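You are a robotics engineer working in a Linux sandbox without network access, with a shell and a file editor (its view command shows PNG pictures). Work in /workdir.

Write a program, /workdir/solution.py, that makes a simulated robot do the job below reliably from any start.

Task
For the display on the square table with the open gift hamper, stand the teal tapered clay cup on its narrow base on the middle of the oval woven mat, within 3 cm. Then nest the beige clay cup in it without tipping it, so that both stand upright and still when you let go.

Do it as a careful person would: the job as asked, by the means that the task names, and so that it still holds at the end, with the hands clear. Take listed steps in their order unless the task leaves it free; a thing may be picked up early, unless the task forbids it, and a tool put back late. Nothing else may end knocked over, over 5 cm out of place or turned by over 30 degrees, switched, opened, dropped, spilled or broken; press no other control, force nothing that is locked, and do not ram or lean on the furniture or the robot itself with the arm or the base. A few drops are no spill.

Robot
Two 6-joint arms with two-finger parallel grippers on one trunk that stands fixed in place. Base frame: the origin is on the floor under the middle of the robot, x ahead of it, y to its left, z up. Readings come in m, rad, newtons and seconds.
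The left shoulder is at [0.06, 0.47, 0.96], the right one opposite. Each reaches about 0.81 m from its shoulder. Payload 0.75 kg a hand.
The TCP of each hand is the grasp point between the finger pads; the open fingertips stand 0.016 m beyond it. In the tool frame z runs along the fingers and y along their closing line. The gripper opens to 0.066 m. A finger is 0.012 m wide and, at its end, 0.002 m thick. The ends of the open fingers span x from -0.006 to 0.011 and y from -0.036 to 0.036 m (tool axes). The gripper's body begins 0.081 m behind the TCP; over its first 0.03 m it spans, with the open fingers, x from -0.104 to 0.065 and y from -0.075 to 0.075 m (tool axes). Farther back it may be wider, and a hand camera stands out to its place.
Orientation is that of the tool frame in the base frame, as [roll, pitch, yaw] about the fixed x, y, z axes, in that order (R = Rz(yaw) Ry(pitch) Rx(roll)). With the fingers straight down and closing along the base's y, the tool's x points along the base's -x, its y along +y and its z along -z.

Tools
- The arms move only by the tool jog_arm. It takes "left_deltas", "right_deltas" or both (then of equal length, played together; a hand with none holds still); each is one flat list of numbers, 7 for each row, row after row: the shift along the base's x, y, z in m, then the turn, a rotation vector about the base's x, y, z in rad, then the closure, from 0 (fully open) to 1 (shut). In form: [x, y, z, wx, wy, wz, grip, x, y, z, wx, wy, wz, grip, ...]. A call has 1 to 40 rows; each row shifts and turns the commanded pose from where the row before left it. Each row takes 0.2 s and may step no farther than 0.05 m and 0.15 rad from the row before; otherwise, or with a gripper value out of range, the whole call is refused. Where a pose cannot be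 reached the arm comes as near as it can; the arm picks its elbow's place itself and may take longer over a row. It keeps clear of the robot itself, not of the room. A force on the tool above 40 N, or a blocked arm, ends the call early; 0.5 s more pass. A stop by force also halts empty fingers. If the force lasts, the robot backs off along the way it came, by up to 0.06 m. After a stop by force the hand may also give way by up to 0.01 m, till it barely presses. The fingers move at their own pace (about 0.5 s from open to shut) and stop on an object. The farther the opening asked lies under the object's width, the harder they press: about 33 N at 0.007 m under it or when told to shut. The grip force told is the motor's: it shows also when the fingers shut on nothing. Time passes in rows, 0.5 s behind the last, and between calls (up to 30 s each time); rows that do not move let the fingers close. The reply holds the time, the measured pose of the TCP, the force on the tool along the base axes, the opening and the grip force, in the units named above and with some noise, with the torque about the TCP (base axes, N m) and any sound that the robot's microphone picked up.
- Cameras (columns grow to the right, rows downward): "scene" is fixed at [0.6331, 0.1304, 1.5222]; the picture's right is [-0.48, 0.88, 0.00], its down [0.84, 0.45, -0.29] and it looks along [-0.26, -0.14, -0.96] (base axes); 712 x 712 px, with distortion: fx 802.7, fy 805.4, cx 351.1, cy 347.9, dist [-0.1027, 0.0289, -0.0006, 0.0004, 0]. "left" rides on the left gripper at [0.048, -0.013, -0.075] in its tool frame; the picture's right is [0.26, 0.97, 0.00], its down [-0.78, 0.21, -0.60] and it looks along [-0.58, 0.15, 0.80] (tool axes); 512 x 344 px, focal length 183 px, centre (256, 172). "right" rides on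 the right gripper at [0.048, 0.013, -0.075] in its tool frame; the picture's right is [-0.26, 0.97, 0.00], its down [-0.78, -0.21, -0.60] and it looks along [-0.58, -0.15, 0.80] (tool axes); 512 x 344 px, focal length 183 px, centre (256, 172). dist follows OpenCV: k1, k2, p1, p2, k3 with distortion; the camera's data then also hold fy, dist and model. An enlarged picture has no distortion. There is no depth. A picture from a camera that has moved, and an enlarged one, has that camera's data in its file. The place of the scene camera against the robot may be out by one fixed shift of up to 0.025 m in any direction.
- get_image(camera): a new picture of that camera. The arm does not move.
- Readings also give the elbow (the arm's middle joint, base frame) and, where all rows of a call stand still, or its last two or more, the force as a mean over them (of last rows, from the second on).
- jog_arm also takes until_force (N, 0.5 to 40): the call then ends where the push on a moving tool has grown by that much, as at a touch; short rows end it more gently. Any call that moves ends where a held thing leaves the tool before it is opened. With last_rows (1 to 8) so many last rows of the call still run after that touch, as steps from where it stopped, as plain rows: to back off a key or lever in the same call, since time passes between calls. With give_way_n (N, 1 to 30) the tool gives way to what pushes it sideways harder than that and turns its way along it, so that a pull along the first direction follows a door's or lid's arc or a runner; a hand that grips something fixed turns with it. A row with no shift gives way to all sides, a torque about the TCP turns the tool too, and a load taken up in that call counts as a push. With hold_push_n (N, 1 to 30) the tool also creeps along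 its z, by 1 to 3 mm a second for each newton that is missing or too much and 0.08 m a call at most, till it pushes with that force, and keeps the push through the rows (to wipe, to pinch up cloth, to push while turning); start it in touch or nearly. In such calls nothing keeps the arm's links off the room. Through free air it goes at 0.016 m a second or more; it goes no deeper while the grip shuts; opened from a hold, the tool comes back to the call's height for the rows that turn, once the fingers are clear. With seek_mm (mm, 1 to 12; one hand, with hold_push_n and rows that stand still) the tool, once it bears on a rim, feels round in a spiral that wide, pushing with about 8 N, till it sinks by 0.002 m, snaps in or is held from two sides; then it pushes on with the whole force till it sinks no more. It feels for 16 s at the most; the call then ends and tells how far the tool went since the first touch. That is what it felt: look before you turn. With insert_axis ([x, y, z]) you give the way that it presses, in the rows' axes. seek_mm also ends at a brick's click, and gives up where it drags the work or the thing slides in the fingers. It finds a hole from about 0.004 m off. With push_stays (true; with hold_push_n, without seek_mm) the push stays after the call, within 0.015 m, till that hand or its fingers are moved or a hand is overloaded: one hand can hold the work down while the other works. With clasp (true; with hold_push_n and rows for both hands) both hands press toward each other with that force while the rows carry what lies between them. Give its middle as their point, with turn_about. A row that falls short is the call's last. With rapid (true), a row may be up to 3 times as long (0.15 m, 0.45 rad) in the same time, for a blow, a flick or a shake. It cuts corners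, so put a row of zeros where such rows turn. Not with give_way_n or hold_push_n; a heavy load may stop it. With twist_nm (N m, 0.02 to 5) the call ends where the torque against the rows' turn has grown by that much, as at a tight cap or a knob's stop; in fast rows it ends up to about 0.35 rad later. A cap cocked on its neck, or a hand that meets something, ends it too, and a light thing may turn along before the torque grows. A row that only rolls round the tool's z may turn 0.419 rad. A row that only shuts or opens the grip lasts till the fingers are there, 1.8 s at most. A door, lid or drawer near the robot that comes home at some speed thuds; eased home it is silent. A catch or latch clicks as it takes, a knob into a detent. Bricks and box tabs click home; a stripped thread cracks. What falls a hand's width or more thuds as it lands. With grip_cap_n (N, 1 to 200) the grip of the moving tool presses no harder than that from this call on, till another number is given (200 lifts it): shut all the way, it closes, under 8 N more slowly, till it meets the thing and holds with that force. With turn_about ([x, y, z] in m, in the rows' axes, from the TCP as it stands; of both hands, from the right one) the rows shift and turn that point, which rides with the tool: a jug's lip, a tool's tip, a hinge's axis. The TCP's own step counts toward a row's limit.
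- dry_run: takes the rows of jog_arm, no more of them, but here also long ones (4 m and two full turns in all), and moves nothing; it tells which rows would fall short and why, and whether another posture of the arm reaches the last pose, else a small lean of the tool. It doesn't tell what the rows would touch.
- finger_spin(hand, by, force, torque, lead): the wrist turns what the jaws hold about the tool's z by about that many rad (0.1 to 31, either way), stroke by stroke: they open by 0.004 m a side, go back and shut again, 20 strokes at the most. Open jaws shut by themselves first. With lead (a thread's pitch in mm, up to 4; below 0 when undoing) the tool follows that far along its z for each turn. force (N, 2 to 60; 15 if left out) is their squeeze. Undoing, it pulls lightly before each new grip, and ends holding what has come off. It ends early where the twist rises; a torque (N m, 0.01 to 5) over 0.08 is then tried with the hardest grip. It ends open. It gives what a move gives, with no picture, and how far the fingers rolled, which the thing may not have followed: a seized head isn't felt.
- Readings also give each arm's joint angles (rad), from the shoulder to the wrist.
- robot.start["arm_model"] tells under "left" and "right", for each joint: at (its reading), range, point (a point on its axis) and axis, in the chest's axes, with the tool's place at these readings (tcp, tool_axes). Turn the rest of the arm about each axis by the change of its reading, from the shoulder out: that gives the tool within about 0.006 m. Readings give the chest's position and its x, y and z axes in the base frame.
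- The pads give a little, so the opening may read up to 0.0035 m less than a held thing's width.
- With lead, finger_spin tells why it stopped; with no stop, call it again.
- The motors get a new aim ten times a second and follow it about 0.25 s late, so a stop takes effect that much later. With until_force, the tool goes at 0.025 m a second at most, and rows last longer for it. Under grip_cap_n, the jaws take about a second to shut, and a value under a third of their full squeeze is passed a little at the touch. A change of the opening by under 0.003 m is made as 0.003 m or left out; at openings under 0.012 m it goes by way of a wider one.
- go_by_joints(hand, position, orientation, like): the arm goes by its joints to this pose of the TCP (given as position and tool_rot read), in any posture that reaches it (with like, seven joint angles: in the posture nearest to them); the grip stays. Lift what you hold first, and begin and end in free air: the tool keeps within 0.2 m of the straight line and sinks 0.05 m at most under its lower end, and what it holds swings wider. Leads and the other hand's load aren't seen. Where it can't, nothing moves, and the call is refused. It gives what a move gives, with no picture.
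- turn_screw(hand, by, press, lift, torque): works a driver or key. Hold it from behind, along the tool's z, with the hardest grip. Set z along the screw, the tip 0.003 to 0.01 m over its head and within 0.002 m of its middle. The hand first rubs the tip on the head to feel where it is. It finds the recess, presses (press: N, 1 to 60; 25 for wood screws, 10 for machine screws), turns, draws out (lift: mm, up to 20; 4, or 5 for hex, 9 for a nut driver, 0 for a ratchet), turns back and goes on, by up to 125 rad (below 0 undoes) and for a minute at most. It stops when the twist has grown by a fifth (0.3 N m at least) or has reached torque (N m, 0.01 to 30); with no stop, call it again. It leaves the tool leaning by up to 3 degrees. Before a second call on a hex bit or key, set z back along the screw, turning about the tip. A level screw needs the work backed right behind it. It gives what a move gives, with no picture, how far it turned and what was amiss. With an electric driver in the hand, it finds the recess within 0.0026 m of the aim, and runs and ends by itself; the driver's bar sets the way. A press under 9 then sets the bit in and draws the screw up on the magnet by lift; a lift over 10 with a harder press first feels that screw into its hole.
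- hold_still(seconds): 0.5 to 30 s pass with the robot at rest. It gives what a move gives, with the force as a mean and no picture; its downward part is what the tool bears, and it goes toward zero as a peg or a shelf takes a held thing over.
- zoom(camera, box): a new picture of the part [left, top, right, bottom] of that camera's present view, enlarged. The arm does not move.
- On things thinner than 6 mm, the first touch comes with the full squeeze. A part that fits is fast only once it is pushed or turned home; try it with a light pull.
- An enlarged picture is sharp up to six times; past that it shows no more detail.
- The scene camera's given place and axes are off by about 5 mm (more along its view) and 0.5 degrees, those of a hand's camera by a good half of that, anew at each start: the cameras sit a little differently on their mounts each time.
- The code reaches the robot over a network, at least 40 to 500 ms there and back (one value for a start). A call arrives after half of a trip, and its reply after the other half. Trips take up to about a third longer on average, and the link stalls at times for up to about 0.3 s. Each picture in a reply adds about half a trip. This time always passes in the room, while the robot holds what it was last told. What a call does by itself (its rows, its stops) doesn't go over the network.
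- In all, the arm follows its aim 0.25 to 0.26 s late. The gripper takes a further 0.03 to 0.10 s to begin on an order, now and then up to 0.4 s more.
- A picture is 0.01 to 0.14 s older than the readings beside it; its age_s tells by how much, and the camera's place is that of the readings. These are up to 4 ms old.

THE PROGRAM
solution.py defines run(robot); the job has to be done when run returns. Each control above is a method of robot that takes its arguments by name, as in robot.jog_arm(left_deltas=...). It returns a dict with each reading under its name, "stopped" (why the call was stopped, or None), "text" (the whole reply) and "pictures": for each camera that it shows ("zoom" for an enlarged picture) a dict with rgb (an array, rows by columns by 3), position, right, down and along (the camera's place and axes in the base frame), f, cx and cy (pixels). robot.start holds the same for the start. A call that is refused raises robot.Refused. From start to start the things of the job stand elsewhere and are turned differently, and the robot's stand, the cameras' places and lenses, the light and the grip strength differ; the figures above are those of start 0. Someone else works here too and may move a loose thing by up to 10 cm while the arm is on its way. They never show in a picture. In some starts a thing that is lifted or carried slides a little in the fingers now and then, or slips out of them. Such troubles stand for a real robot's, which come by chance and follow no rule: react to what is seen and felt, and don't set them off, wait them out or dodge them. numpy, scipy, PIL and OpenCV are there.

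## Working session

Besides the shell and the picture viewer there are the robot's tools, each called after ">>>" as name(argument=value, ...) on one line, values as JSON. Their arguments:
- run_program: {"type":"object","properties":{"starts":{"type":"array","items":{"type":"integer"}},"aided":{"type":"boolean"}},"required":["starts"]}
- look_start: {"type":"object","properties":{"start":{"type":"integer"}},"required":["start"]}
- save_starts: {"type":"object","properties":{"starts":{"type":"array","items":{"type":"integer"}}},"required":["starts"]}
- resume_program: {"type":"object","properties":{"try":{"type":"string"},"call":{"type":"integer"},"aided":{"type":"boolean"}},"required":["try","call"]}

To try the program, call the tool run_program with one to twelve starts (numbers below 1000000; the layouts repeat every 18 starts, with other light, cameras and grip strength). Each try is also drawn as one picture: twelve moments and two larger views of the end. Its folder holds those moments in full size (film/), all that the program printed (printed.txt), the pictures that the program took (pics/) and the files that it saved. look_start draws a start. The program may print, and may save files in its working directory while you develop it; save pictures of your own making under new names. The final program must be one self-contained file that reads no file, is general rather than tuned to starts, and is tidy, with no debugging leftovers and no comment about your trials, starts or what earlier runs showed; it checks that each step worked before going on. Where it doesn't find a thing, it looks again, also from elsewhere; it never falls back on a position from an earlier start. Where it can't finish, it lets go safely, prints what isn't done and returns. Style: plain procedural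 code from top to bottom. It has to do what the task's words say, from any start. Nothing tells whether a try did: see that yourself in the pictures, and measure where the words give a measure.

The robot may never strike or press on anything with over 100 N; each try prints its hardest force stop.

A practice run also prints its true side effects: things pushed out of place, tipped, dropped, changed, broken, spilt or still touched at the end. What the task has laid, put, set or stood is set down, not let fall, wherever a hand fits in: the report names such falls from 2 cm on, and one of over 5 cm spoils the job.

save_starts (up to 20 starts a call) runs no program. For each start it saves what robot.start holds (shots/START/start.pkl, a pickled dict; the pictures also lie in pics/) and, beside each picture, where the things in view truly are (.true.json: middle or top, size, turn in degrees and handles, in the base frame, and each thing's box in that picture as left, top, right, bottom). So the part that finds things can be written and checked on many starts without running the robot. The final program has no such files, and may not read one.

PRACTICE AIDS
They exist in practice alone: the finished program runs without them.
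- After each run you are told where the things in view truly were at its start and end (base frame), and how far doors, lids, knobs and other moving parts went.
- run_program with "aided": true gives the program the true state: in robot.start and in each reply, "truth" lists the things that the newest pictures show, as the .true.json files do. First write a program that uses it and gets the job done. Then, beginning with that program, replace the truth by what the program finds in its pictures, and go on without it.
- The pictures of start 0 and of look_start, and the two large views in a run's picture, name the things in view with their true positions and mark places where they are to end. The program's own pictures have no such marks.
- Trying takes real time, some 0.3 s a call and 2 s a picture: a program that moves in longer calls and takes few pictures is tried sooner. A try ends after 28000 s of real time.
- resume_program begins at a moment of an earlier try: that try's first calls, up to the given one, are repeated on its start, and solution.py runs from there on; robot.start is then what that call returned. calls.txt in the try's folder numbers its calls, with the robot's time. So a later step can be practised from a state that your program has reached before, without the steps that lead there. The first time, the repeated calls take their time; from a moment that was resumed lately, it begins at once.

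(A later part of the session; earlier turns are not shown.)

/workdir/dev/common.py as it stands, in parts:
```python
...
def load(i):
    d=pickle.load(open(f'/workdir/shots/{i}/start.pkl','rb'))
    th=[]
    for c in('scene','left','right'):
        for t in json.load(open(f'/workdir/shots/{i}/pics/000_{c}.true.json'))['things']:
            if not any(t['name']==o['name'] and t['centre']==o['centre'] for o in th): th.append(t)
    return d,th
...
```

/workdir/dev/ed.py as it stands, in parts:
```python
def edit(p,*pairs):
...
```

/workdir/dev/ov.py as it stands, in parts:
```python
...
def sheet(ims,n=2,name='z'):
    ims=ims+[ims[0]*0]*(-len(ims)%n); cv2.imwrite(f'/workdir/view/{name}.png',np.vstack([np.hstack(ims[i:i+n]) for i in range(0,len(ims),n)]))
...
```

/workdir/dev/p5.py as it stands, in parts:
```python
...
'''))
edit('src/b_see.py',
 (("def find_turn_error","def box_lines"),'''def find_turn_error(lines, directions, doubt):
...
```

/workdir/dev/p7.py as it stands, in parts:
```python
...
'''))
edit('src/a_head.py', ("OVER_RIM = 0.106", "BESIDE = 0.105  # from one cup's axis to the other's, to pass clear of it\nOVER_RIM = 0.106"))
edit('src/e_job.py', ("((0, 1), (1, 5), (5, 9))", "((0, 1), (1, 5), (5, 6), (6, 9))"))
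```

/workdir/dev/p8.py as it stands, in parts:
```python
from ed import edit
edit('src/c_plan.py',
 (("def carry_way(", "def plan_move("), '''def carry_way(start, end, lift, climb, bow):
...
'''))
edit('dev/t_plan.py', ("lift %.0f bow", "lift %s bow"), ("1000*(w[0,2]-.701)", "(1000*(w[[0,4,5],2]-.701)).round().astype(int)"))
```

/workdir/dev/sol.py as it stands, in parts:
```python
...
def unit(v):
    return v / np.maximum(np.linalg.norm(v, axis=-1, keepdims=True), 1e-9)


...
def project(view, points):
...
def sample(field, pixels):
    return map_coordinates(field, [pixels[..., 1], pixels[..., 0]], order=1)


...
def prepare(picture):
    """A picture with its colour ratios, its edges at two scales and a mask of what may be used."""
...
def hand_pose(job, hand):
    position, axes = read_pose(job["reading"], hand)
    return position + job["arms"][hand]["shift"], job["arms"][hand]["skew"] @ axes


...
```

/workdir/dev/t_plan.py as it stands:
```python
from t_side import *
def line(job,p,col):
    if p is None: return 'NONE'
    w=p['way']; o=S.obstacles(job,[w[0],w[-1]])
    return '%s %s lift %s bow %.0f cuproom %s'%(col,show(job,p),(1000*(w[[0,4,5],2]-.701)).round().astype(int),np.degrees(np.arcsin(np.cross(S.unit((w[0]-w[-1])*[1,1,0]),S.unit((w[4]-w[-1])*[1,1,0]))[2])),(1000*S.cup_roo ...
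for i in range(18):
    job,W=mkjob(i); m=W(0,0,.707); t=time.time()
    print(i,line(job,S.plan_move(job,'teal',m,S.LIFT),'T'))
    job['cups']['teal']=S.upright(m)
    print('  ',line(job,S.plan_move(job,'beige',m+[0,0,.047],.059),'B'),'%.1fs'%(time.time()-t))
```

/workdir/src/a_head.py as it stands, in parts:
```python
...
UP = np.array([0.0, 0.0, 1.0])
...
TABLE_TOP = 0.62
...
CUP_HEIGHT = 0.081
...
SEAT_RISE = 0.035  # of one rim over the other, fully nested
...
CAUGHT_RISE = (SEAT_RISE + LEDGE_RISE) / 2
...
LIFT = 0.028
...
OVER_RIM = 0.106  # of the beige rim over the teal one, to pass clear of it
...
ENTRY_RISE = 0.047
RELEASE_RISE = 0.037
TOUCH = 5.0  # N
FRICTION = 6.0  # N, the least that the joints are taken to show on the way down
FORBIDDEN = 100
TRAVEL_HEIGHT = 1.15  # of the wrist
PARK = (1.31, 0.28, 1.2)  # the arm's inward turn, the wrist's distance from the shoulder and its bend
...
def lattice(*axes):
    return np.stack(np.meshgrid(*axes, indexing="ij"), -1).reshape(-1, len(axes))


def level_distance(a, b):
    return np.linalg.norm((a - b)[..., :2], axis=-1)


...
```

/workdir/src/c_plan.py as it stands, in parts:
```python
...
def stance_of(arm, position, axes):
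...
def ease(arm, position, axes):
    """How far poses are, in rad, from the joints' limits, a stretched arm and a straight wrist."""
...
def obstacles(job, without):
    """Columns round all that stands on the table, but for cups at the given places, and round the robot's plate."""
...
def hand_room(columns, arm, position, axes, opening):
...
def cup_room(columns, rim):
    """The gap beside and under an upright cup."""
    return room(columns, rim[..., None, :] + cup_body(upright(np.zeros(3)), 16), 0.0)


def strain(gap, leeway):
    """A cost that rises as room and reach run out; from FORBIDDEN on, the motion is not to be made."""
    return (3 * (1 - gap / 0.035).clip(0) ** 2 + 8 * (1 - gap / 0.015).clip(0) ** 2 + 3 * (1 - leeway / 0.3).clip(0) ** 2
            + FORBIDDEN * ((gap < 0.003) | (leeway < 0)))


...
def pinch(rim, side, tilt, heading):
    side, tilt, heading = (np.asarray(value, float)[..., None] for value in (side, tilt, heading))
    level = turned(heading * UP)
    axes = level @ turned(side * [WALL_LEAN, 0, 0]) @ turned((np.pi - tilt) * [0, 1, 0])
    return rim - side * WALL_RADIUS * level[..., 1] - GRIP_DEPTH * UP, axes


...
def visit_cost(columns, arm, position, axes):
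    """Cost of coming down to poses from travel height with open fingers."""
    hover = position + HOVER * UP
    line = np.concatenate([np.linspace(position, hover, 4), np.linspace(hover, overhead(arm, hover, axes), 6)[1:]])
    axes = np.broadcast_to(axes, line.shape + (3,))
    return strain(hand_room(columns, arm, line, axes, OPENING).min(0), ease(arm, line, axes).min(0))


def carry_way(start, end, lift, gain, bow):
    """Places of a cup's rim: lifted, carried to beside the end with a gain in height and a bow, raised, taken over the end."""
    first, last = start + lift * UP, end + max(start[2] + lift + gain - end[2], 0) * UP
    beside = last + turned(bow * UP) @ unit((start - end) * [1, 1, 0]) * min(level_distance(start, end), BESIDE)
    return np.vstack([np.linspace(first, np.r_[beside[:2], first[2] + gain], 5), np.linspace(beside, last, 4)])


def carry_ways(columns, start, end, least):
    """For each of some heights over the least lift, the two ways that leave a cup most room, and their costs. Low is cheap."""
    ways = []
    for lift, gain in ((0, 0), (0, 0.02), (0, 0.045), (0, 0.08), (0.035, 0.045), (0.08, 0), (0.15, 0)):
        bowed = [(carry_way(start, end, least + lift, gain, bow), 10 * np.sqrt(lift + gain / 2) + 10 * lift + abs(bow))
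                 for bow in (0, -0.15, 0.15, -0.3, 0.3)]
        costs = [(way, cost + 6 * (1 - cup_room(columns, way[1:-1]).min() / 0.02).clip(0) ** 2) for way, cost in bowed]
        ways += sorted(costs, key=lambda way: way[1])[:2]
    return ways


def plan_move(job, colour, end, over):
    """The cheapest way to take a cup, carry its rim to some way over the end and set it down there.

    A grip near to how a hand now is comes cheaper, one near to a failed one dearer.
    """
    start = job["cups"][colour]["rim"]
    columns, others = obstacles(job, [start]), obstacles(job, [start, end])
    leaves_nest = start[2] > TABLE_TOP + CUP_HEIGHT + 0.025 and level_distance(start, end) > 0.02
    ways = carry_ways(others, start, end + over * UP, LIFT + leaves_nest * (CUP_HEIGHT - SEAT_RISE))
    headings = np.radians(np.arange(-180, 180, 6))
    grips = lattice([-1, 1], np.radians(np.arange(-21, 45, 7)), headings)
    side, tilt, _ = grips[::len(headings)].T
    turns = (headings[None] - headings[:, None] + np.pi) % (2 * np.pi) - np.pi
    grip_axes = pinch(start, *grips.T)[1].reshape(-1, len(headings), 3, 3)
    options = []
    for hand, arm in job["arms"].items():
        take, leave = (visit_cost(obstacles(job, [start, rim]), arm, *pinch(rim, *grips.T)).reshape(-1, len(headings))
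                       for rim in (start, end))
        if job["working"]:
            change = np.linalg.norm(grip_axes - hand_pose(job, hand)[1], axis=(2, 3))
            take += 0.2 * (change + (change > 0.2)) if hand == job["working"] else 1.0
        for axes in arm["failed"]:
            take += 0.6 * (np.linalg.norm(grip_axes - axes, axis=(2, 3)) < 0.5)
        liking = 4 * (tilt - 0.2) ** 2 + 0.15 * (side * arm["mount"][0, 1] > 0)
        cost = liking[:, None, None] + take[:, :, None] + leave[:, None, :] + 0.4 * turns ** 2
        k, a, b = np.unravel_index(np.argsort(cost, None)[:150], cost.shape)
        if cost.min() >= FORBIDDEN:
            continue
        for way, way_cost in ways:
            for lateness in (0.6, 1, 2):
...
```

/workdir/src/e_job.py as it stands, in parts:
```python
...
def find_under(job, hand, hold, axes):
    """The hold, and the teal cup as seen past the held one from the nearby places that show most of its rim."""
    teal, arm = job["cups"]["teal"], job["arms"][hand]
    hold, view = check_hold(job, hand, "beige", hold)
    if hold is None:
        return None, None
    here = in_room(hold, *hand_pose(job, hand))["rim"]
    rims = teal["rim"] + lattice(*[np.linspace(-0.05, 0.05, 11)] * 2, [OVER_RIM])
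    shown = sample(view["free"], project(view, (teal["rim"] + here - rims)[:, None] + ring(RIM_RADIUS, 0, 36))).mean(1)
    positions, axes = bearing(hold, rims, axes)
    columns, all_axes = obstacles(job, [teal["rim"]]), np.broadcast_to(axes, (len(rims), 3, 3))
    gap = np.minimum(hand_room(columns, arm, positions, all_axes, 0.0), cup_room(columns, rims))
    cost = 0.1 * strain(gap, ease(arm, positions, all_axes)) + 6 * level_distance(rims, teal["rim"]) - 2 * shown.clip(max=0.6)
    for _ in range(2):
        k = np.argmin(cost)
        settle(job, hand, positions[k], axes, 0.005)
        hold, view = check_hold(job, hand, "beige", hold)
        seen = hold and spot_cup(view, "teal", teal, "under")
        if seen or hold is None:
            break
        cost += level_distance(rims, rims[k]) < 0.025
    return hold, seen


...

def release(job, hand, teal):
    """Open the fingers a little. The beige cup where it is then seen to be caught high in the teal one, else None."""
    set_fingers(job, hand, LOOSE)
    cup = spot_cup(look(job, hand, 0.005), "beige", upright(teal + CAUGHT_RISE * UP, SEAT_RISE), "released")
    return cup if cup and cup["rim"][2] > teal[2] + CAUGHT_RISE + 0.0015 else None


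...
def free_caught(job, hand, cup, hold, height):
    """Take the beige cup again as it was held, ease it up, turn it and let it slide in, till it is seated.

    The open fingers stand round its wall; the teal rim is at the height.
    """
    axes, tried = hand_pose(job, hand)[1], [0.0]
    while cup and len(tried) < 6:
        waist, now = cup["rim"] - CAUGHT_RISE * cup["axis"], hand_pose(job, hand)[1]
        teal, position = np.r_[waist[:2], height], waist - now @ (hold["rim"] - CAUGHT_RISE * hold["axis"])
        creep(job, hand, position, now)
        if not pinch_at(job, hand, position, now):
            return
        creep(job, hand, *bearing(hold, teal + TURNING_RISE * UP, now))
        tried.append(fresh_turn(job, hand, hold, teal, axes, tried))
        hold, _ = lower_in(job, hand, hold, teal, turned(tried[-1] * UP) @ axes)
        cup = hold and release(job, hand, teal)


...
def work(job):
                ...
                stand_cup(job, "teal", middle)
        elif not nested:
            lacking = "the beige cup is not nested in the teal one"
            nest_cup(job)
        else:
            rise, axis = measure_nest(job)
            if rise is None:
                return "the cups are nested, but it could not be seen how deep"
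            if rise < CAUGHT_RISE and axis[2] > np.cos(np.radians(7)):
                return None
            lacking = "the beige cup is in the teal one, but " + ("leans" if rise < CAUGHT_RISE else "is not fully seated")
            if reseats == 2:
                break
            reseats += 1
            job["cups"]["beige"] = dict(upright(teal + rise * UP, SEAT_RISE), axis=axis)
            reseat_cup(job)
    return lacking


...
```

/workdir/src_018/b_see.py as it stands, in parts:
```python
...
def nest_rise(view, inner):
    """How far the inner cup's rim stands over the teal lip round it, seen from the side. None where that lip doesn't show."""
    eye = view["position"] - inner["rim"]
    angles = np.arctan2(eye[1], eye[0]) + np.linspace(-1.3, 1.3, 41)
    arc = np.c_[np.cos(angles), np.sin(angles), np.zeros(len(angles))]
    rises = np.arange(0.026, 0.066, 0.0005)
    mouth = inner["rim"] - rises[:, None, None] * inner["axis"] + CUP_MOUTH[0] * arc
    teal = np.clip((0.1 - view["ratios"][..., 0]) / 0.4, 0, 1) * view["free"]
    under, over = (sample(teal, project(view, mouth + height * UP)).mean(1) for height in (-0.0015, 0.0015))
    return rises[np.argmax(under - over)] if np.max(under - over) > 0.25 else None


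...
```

```bash
cd /workdir/dev && cat > t_rn.py <<'EOF'
from ov import *
import glob
ims=[]
for f in sorted(glob.glob('/workdir/runs/01[89]_*/log.pkl')):
    L=pickle.load(open(f,'rb'))
    for n,name,k,r in L:
        if name=='rise':
            v=S.prepare(k['view']); inner=k['inner']; eye=v['position']-inner['rim']
            angles=np.arctan2(eye[1],eye[0])+np.linspace(-1.3,1.3,41); arc=np.c_[np.cos(angles),np.sin(angles),0*angles]; rises=np.arange(0.026,0.066,0.0005)
            mouth=inner['rim']-rises[:,None,None]*inner['axis']+.0365*arc
            teal=np.clip((0.1-v['ratios'][...,0])/0.4,0,1); u,o=(S.sample(teal,S.project(v,mouth+h*S.UP)).mean(1) for h in(-.0015,.0015))
            ru,ro=(np.median(S.sample(v['ratios'][...,0],S.project(v,inner['rim']-h*inner['axis']+.0365*arc))) for h in(rises[np.argmax(u-o)]+.006,.015))
            print(f[14:26],n,r and round(r,4),'%.2f at %.1f  ratio under %.2f over %.2f elev %.0f'%((u-o).max(),1000*rises[np.argmax(u-o)],ru,ro,np.degrees(np.arcsin(S.unit(eye)[2]))))
            if r is None: ims.append(cv2.resize(k['view']['rgb'][...,::-1],(240,240)))
sheet(ims[:12],6)
EOF
python t_rn.py
```

```text
018_start18/ 135 0.034 0.32 at 34.0  ratio under 0.09 over 0.28 elev 34
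018_start23/ 124 0.033 0.42 at 33.0  ratio under -0.05 over 0.26 elev 40
018_start30/ 120 0.033 0.37 at 33.0  ratio under 0.03 over 0.23 elev 40
018_start31/ 122 None 0.22 at 33.0  ratio under 0.18 over 0.36 elev 43
018_start31/ 126 0.0335 0.41 at 33.5  ratio under 0.04 over 0.28 elev 37
018_start32/ 91 0.034 0.40 at 34.0  ratio under 0.01 over 0.20 elev 41
018_start33/ 128 0.0345 0.29 at 34.5  ratio under 0.19 over 0.32 elev 40
018_start35/ 196 None 0.22 at 34.0  ratio under 0.17 over 0.36 elev 36
018_start35/ 200 0.034 0.38 at 34.0  ratio under 0.05 over 0.27 elev 35
018_start36/ 199 0.034 0.29 at 34.0  ratio under 0.17 over 0.30 elev 40
018_start37/ 96 0.0355 0.32 at 35.5  ratio under 0.09 over 0.34 elev 39
018_start39/ 164 0.0345 0.29 at 34.5  ratio under 0.00 over 0.26 elev 46
019_start100 141 0.0355 0.26 at 35.5  ratio under 0.17 over 0.38 elev 38
019_start101 196 None 0.21 at 34.0  ratio under 0.18 over 0.36 elev 38
019_start101 200 0.033 0.38 at 33.0  ratio under -0.01 over 0.27 elev 38
019_start102 116 None 0.17 at 33.5  ratio under 0.19 over 0.36 elev 41
019_start102 120 0.034 0.39 at 34.0  ratio under 0.03 over 0.26 elev 39
019_start103 131 0.042 0.33 at 42.0  ratio under 0.07 over 0.34 elev 41
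019_start103 245 0.0345 0.32 at 34.5  ratio under 0.08 over 0.31 elev 42
019_start104 145 None 0.22 at 40.5  ratio under 0.22 over 0.36 elev 40
019_start104 149 0.0405 0.35 at 40.5  ratio under -0.01 over 0.30 elev 35
019_start104 325 0.043 0.41 at 43.0  ratio under -0.03 over 0.29 elev 33
019_start104 380 0.033 0.25 at 33.0  ratio under 0.20 over 0.31 elev 42
019_start106 105 0.036 0.25 at 36.0  ratio under 0.15 over 0.32 elev 38
019_start107 97 None 0.20 at 34.0  ratio under 0.14 over 0.37 elev 36
019_start107 101 0.0335 0.37 at 33.5  ratio under 0.03 over 0.26 elev 35
019_start108 107 0.0345 0.31 at 34.5  ratio under 0.10 over 0.31 elev 40
019_start109 104 None 0.15 at 44.0  ratio under 0.07 over 0.38 elev 36
019_start109 108 0.043 0.38 at 43.0  ratio under -0.07 over 0.32 elev 29
019_start109 191 None 0.20 at 38.0  ratio under 0.13 over 0.38 elev 39
019_start109 195 0.0365 0.37 at 36.5  ratio under -0.03 over 0.29 elev 30
019_start109 254 None 0.22 at 45.5  ratio under 0.12 over 0.38 elev 37
019_start109 258 0.043 0.37 at 43.0  ratio under -0.02 over 0.30 elev 29
019_start110 102 None 0.18 at 34.0  ratio under 0.23 over 0.41 elev 42
019_start110 106 0.034 0.44 at 34.0  ratio under -0.02 over 0.23 elev 36
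019_start111 159 None 0.03 at 33.0  ratio under 0.00 over 0.00 elev 45
019_start111 163 0.035 0.57 at 35.0  ratio under -0.05 over 0.28 elev 23
```

View /workdir/view/z.png

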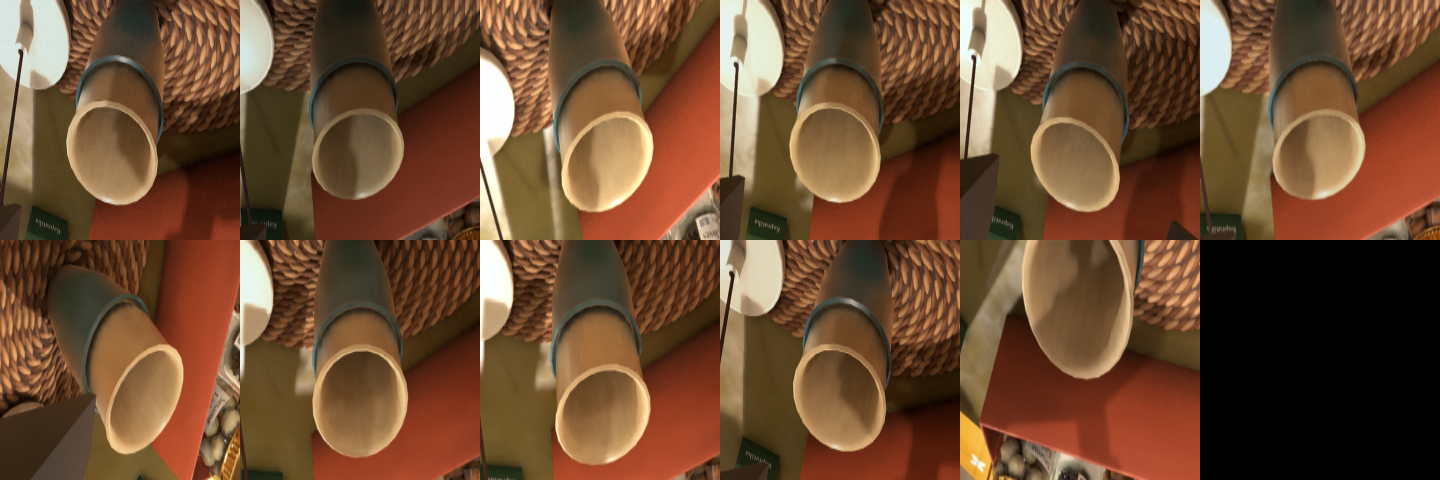

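```bash
cd /workdir && cp -r src src_019 && cat > dev/p9.py <<'EOF'
from ed import edit
edit('src/c_plan.py',
 (("def carry_ways(", None), '''def carry_ways(columns, start, end, least):
    """Ways at some heights over the least lift and their costs, cheapest first. It is safest to carry a cup low."""
    ways = []
    for lift, gain in ((0, 0), (0, 0.02), (0, 0.045), (0.035, 0.045), (0.08, 0), (0.15, 0)):
        bowed = [(carry_way(start, end, least + lift, gain, bow), 15 * np.sqrt(lift + gain / 2) + 10 * lift + abs(bow))
                 for bow in (0, -0.15, 0.15, -0.3, 0.3)]
        costs = [(way, cost + 6 * (1 - cup_room(columns, way[1:-1]).min() / 0.02).clip(0) ** 2) for way, cost in bowed]
        ways += sorted(costs, key=lambda way: way[1])[:3]
    return sorted(ways, key=lambda way: way[1])


def steer(columns, arm, way, grips, take, leave):
    """The cheapest grip and turning of the hand along a way, by dynamic programming.

    Grips, and the costs of taking and leaving the cup with them, come in rows that go once round the headings.
    """
    positions, axes = pinch(way[:, None, None], *np.moveaxis(grips, -1, 0))
    costs = strain(hand_room(columns, arm, positions, axes, 0.0), ease(arm, positions, axes)) / 3
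    joints = stance_of(arm, positions, axes)[..., 3:]
    steps, total, chosen = np.arange(-3, 4), take + costs[0], []
    for n in range(1, len(way)):
        jumps = [abs(joints[n] - np.roll(joints[n - 1], step, 1)).max(-1) > 0.6 for step in steps]
        options = np.array([np.roll(total, step, 1) + 0.04 * step ** 2 for step in steps]) + BARRED * np.array(jumps)
        chosen.append(steps[options.argmin(0)])
        total = options.min(0) + costs[n]
    row, *path = np.unravel_index(np.argmin(total + leave), total.shape)
    for step in chosen[::-1]:
        path.insert(0, (path[0] - step[row, path[0]]) % total.shape[1])
    return {"cost": np.min(total + leave), "grip": tuple(grips[row, path[0]]), "axes": axes[row, path]}


def plan_move(job, colour, end, over):
    """The cheapest way to take a cup, carry its rim to some way over the end and set it down there.

    A grip near to how a hand now is comes cheaper, one near to a failed one dearer.
    """
    start = job["cups"][colour]["rim"]
    leaves_nest = start[2] > TABLE_TOP + CUP_HEIGHT + 0.025 and level_distance(start, end) > 0.02
    ways = carry_ways(obstacles(job, [start, end]), start, end + over * UP, LIFT + leaves_nest * (CUP_HEIGHT - SEAT_RISE))
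    grips = lattice([-1, 1], np.radians(np.arange(-21, 45, 7)), np.radians(np.arange(-180, 180, 6))).reshape(-1, 60, 3)
    side, tilt, heading = np.moveaxis(grips, -1, 0)
    grip_axes = pinch(start, side, tilt, heading)[1]
    best, limit = None, BARRED / 10
    for hand, arm in job["arms"].items():
        take, leave = (visit_cost(obstacles(job, [start, rim]), arm, *pinch(rim, side, tilt, heading)) for rim in (start, end))
        take += 4 * (tilt - 0.2) ** 2 + 0.15 * (side * arm["mount"][0, 1] > 0)
        if job["working"]:
            change = np.linalg.norm(grip_axes - hand_pose(job, hand)[1], axis=(2, 3))
            take += 0.2 * (change + (change > 0.2)) if hand == job["working"] else 1.0
        for axes in arm["failed"]:
            take += 0.6 * (np.linalg.norm(grip_axes - axes, axis=(2, 3)) < 0.5)
        for way, way_cost in ways:
            rows = take.min(1) + leave.min(1) + way_cost < limit
            if rows.any():
                plan = steer(obstacles(job, [start]), arm, way, grips[rows], take[rows] + way_cost, leave[rows])
                if plan["cost"] < limit:
                    best, limit = dict(plan, hand=hand, way=way), plan["cost"]
    return best
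'''),
 ("from FORBIDDEN on, the motion is not to be made", "it holds BARRED where the motion is not to be made"),
 ("+ FORBIDDEN * ((gap", "+ BARRED * ((gap"))
edit('src/a_head.py', ("FORBIDDEN = 100\n", "BARRED = 1000  # the cost of a motion that is not to be made\n"),
 ("RELEASE_RISE = 0.037\n", "RELEASE_RISE = 0.037\nMOST_LEAN = np.radians(5.5)\n"))
edit('src/b_see.py', ("np.max(under - over) > 0.25", "np.max(under - over) > 0.13"))
s=open('/workdir/src/e_job.py').read().replace('FORBIDDEN','BARRED'); open('/workdir/src/e_job.py','w').write(s)
edit('src/e_job.py',
 ("* 2, [OVER_RIM])", "* 2, [OVER_RIM + 0.02])"),
 ("""is then seen to be caught high in the teal one, else None.""", """is then seen to be caught high or to lean, else None."""),
 ("""    return cup if cup and cup["rim"][2] > teal[2] + CAUGHT_RISE + 0.0015 else None""",
  """    return cup if cup and not seated(cup["rim"][2] - teal[2] - 0.001, cup["axis"]) else None"""),
 ("def release(", '''def seated(rise, axis):
    return rise < CAUGHT_RISE and axis[2] > np.cos(MOST_LEAN)


def release('''),
 ("""    axes, tried = hand_pose(job, hand)[1], [0.0]
    while cup and len(tried) < 6:
        waist, now = cup["rim"] - CAUGHT_RISE * cup["axis"], hand_pose(job, hand)[1]
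        teal, position = np.r_[waist[:2], height], waist - now @ (hold["rim"] - CAUGHT_RISE * hold["axis"])
""", """    axes, tried, waists = hand_pose(job, hand)[1], [0.0], []
    while cup and len(tried) < 7:
        waists.append(cup["rim"] - CAUGHT_RISE * cup["axis"])
        now = hand_pose(job, hand)[1]
        teal = np.r_[waists[-1][:2] + (waists[0] - waists[-1])[:2].clip(-0.006, 0.006) / 2, height]
        position = waists[-1] - now @ (hold["rim"] - CAUGHT_RISE * hold["axis"])
"""),
 ("the teal rim is at the height.", "the teal rim is at the height. Each try aims back toward\n    where the teal cup first stood, so that it doesn't wander."),
 ("if rise < CAUGHT_RISE and axis[2] > np.cos(np.radians(7)):", "if seated(rise, axis):"),
 ("reseats == 2", "reseats == 4"))
EOF
cd dev && python p9.py && bash build.sh && cat >> t_plan.py <<'EOF'
EOF
python - <<'EOF'
import sys; sys.path.insert(0,'/workdir/dev')
from ed import edit
edit('dev/t_plan.py',("""    return '%s %s lift %s bow %.0f cuproom %s'%(""","""    arm=job['arms'][p['hand']]; pos=w-p['grip'][0]*.034*S.unit(p['axes'][:,:,1]*[1,1,0])-[0,0,.012]
    return 'room %s ease %.2f '%((1000*S.hand_room(S.obstacles(job,[w[0]]),arm,pos,p['axes'],0.)).round().astype(int),S.ease(arm,pos,p['axes']).min())+'%s %s lift %s bow %.0f cuproom %s'%("""),
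 ("(1000*S.cup_room(o,w)).round().astype(int)","(1000*S.cup_room(o,w[1:]).min()).round().astype(int)"))
EOF
python t_plan.py
```

```text
0 room [ 54  66  71  85 101 102 107  78  55] ease 0.27 T 1.2 l +1 t28 h-72-24 sl 97/103 lift [28 28 34] bow 17 cuproom 19
   room [18 30 32 28 20 29 25 49 61] ease 0.24 B 3.9 r -1 t21 h108-60 sl 143/59 lift [ 28  28 112] bow 9 cuproom 31 2.6s
1 room [ 52  68  74  87 105 107 103  75  53] ease 0.25 T 1.5 l +1 t28 h-66-24 sl 85/110 lift [28 28 34] bow 17 cuproom 19
   room [22 24 39 33 20 27 27 41 51] ease 0.10 B 6.3 r -1 t28 h90-42 sl 154/31 lift [ 28  28 112] bow 17 cuproom 30 2.0s
2 room [43 57 75 77 88 92 97 75 41] ease 0.28 T 0.6 l -1 t14 h12+0 sl 100/114 lift [28 28 34] bow 17 cuproom 19
   room [22 20 28 23 23 43 62 52 53] ease 0.13 B 5.4 r -1 t-14 h150+42 sl 151/38 lift [ 28  28 112] bow 17 cuproom 35 2.3s
3 room [57 57 64 70 81 83 85 88 62] ease 0.33 T 0.7 r -1 t21 h-60-30 sl 108/295 lift [28 28 34] bow 17 cuproom 19
   room [ 6 13 13 17 25 69 71 76 76] ease 0.22 B 10.2 r +1 t7 h108+18 sl 308/290 lift [ 28  28 112] bow 9 cuproom 24 2.6s
4 room [64 70 71 76 88 90 98 71 51] ease 0.22 T 2.1 l +1 t28 h-66-18 sl 82/78 lift [28 28 34] bow 0 cuproom 22
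   room [17 27 30 30 19 35 29 51 65] ease 0.23 B 3.8 r -1 t21 h114-72 sl 141/59 lift [ 28  28 112] bow 17 cuproom 35 2.5s
5 room [70 75 68 74 84 85 99 74 53] ease 0.27 T 1.0 l +1 t28 h-72-18 sl 99/94 lift [28 28 34] bow 0 cuproom 24
   room [16 26 34 28 18 40 34 51 65] ease 0.22 B 4.0 r -1 t21 h108-66 sl 139/56 lift [ 28  28 112] bow 17 cuproom 27 2.6s
6 room [39 30 36 37 34 37 37 38 39] ease 0.30 T 1.1 l -1 t28 h-18-36 sl 240/332 lift [28 28 34] bow 17 cuproom 19
   room [22 25 20 19 19 48 53 70 54] ease 0.26 B 2.8 l +1 t14 h-120+18 sl 211/374 lift [ 28  28 112] bow 9 cuproom 20 2.4s
7 room [42 57 74 77 88 92 97 75 41] ease 0.28 T 0.6 l -1 t14 h12+0 sl 99/114 lift [28 28 34] bow 17 cuproom 18
   room [14 15 26 23 14 44 58 50 53] ease 0.13 B 6.4 r -1 t-14 h150+42 sl 133/39 lift [ 28  28 112] bow 9 cuproom 30 2.7s
8 room [ 54  66  71  85 105 107 103  75  53] ease 0.25 T 1.7 l +1 t28 h-72-18 sl 84/93 lift [28 28 34] bow 17 cuproom 19
   room [15 24 28 31 19 36 31 51 65] ease 0.22 B 4.1 r -1 t21 h114-72 sl 143/56 lift [ 28  28 112] bow 17 cuproom 32 2.5s
9 room [64 68 68 71 85 87 98 74 53] ease 0.26 T 1.2 l +1 t28 h-66-24 sl 87/98 lift [28 28 34] bow -0 cuproom 20
   room [16 16 24 22 15 45 56 49 53] ease 0.13 B 6.5 r -1 t-14 h138+54 sl 130/39 lift [ 28  28 112] bow 9 cuproom 27 3.3s
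10 room [ 72  76  69  76  85  86 100  74  53] ease 0.28 T 1.0 l +1 t28 h-72-18 sl 97/98 lift [28 28 34] bow 0 cuproom 26
   room [16 28 32 29 21 29 25 49 61] ease 0.14 B 4.9 r -1 t21 h108-60 sl 119/41 lift [ 28  28 112] bow 9 cuproom 30 2.7s
11 room [61 69 67 71 85 87 98 74 53] ease 0.26 T 1.1 l +1 t28 h-66-24 sl 91/98 lift [28 28 34] bow 0 cuproom 20
   room [23 31 30 27 20 29 25 49 61] ease 0.14 B 4.5 r -1 t21 h126-78 sl 128/41 lift [ 28  28 112] bow 17 cuproom 30 2.5s
12 room [44 59 69 71 83 86 91 76 42] ease 0.29 T 0.8 l -1 t14 h6+0 sl 88/96 lift [28 28 34] bow 17 cuproom 19
   room [19 25 26 28 20 32 27 50 61] ease 0.21 B 4.0 r -1 t21 h120-72 sl 159/55 lift [ 28  28 112] bow 17 cuproom 33 2.3s
13 room [43 57 75 77 88 92 97 75 41] ease 0.27 T 0.6 l -1 t14 h12+0 sl 97/115 lift [28 28 34] bow 17 cuproom 19
   room [22 24 39 33 21 27 23 41 51] ease 0.16 B 5.3 r -1 t28 h96-48 sl 180/43 lift [ 28  28 112] bow 17 cuproom 28 2.2s
14 room [59 56 67 61 65 70 80 75 42] ease 0.31 T 0.3 l -1 t14 h6+0 sl 97/97 lift [28 28 34] bow -0 cuproom 19
   room [26 26 32 30 19 37 31 51 61] ease 0.21 B 3.7 r -1 t21 h108-60 sl 154/54 lift [ 28  28 112] bow 17 cuproom 33 2.2s
15 room [64 70 64 59 63 68 77 77 44] ease 0.30 T 0.4 l -1 t14 h0+0 sl 102/91 lift [28 28 34] bow -0 cuproom 30
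   room [18 30 32 29 20 33 28 50 61] ease 0.22 B 4.0 r -1 t21 h120-72 sl 152/56 lift [ 28  28 112] bow 17 cuproom 36 2.4s
16 room [ 52  69  74  88 105 107 103  75  53] ease 0.23 T 1.8 l +1 t28 h-66-24 sl 78/97 lift [28 28 34] bow 17 cuproom 19
   room [28 28 37 32 21 25 25 41 55] ease 0.14 B 4.6 r -1 t28 h90-48 sl 167/39 lift [ 28  28 112] bow 17 cuproom 27 2.1s
17 room [ 73  74  76  87  96  99 101  72  46] ease 0.23 T 1.9 l -1 t28 h6-18 sl 80/86 lift [28 28 34] bow 0 cuproom 26
   room [18 28 36 31 21 22 23 41 51] ease 0.13 B 6.2 r -1 t28 h84-36 sl 132/37 lift [ 28  28 112] bow 9 cuproom 24 2.3s
```

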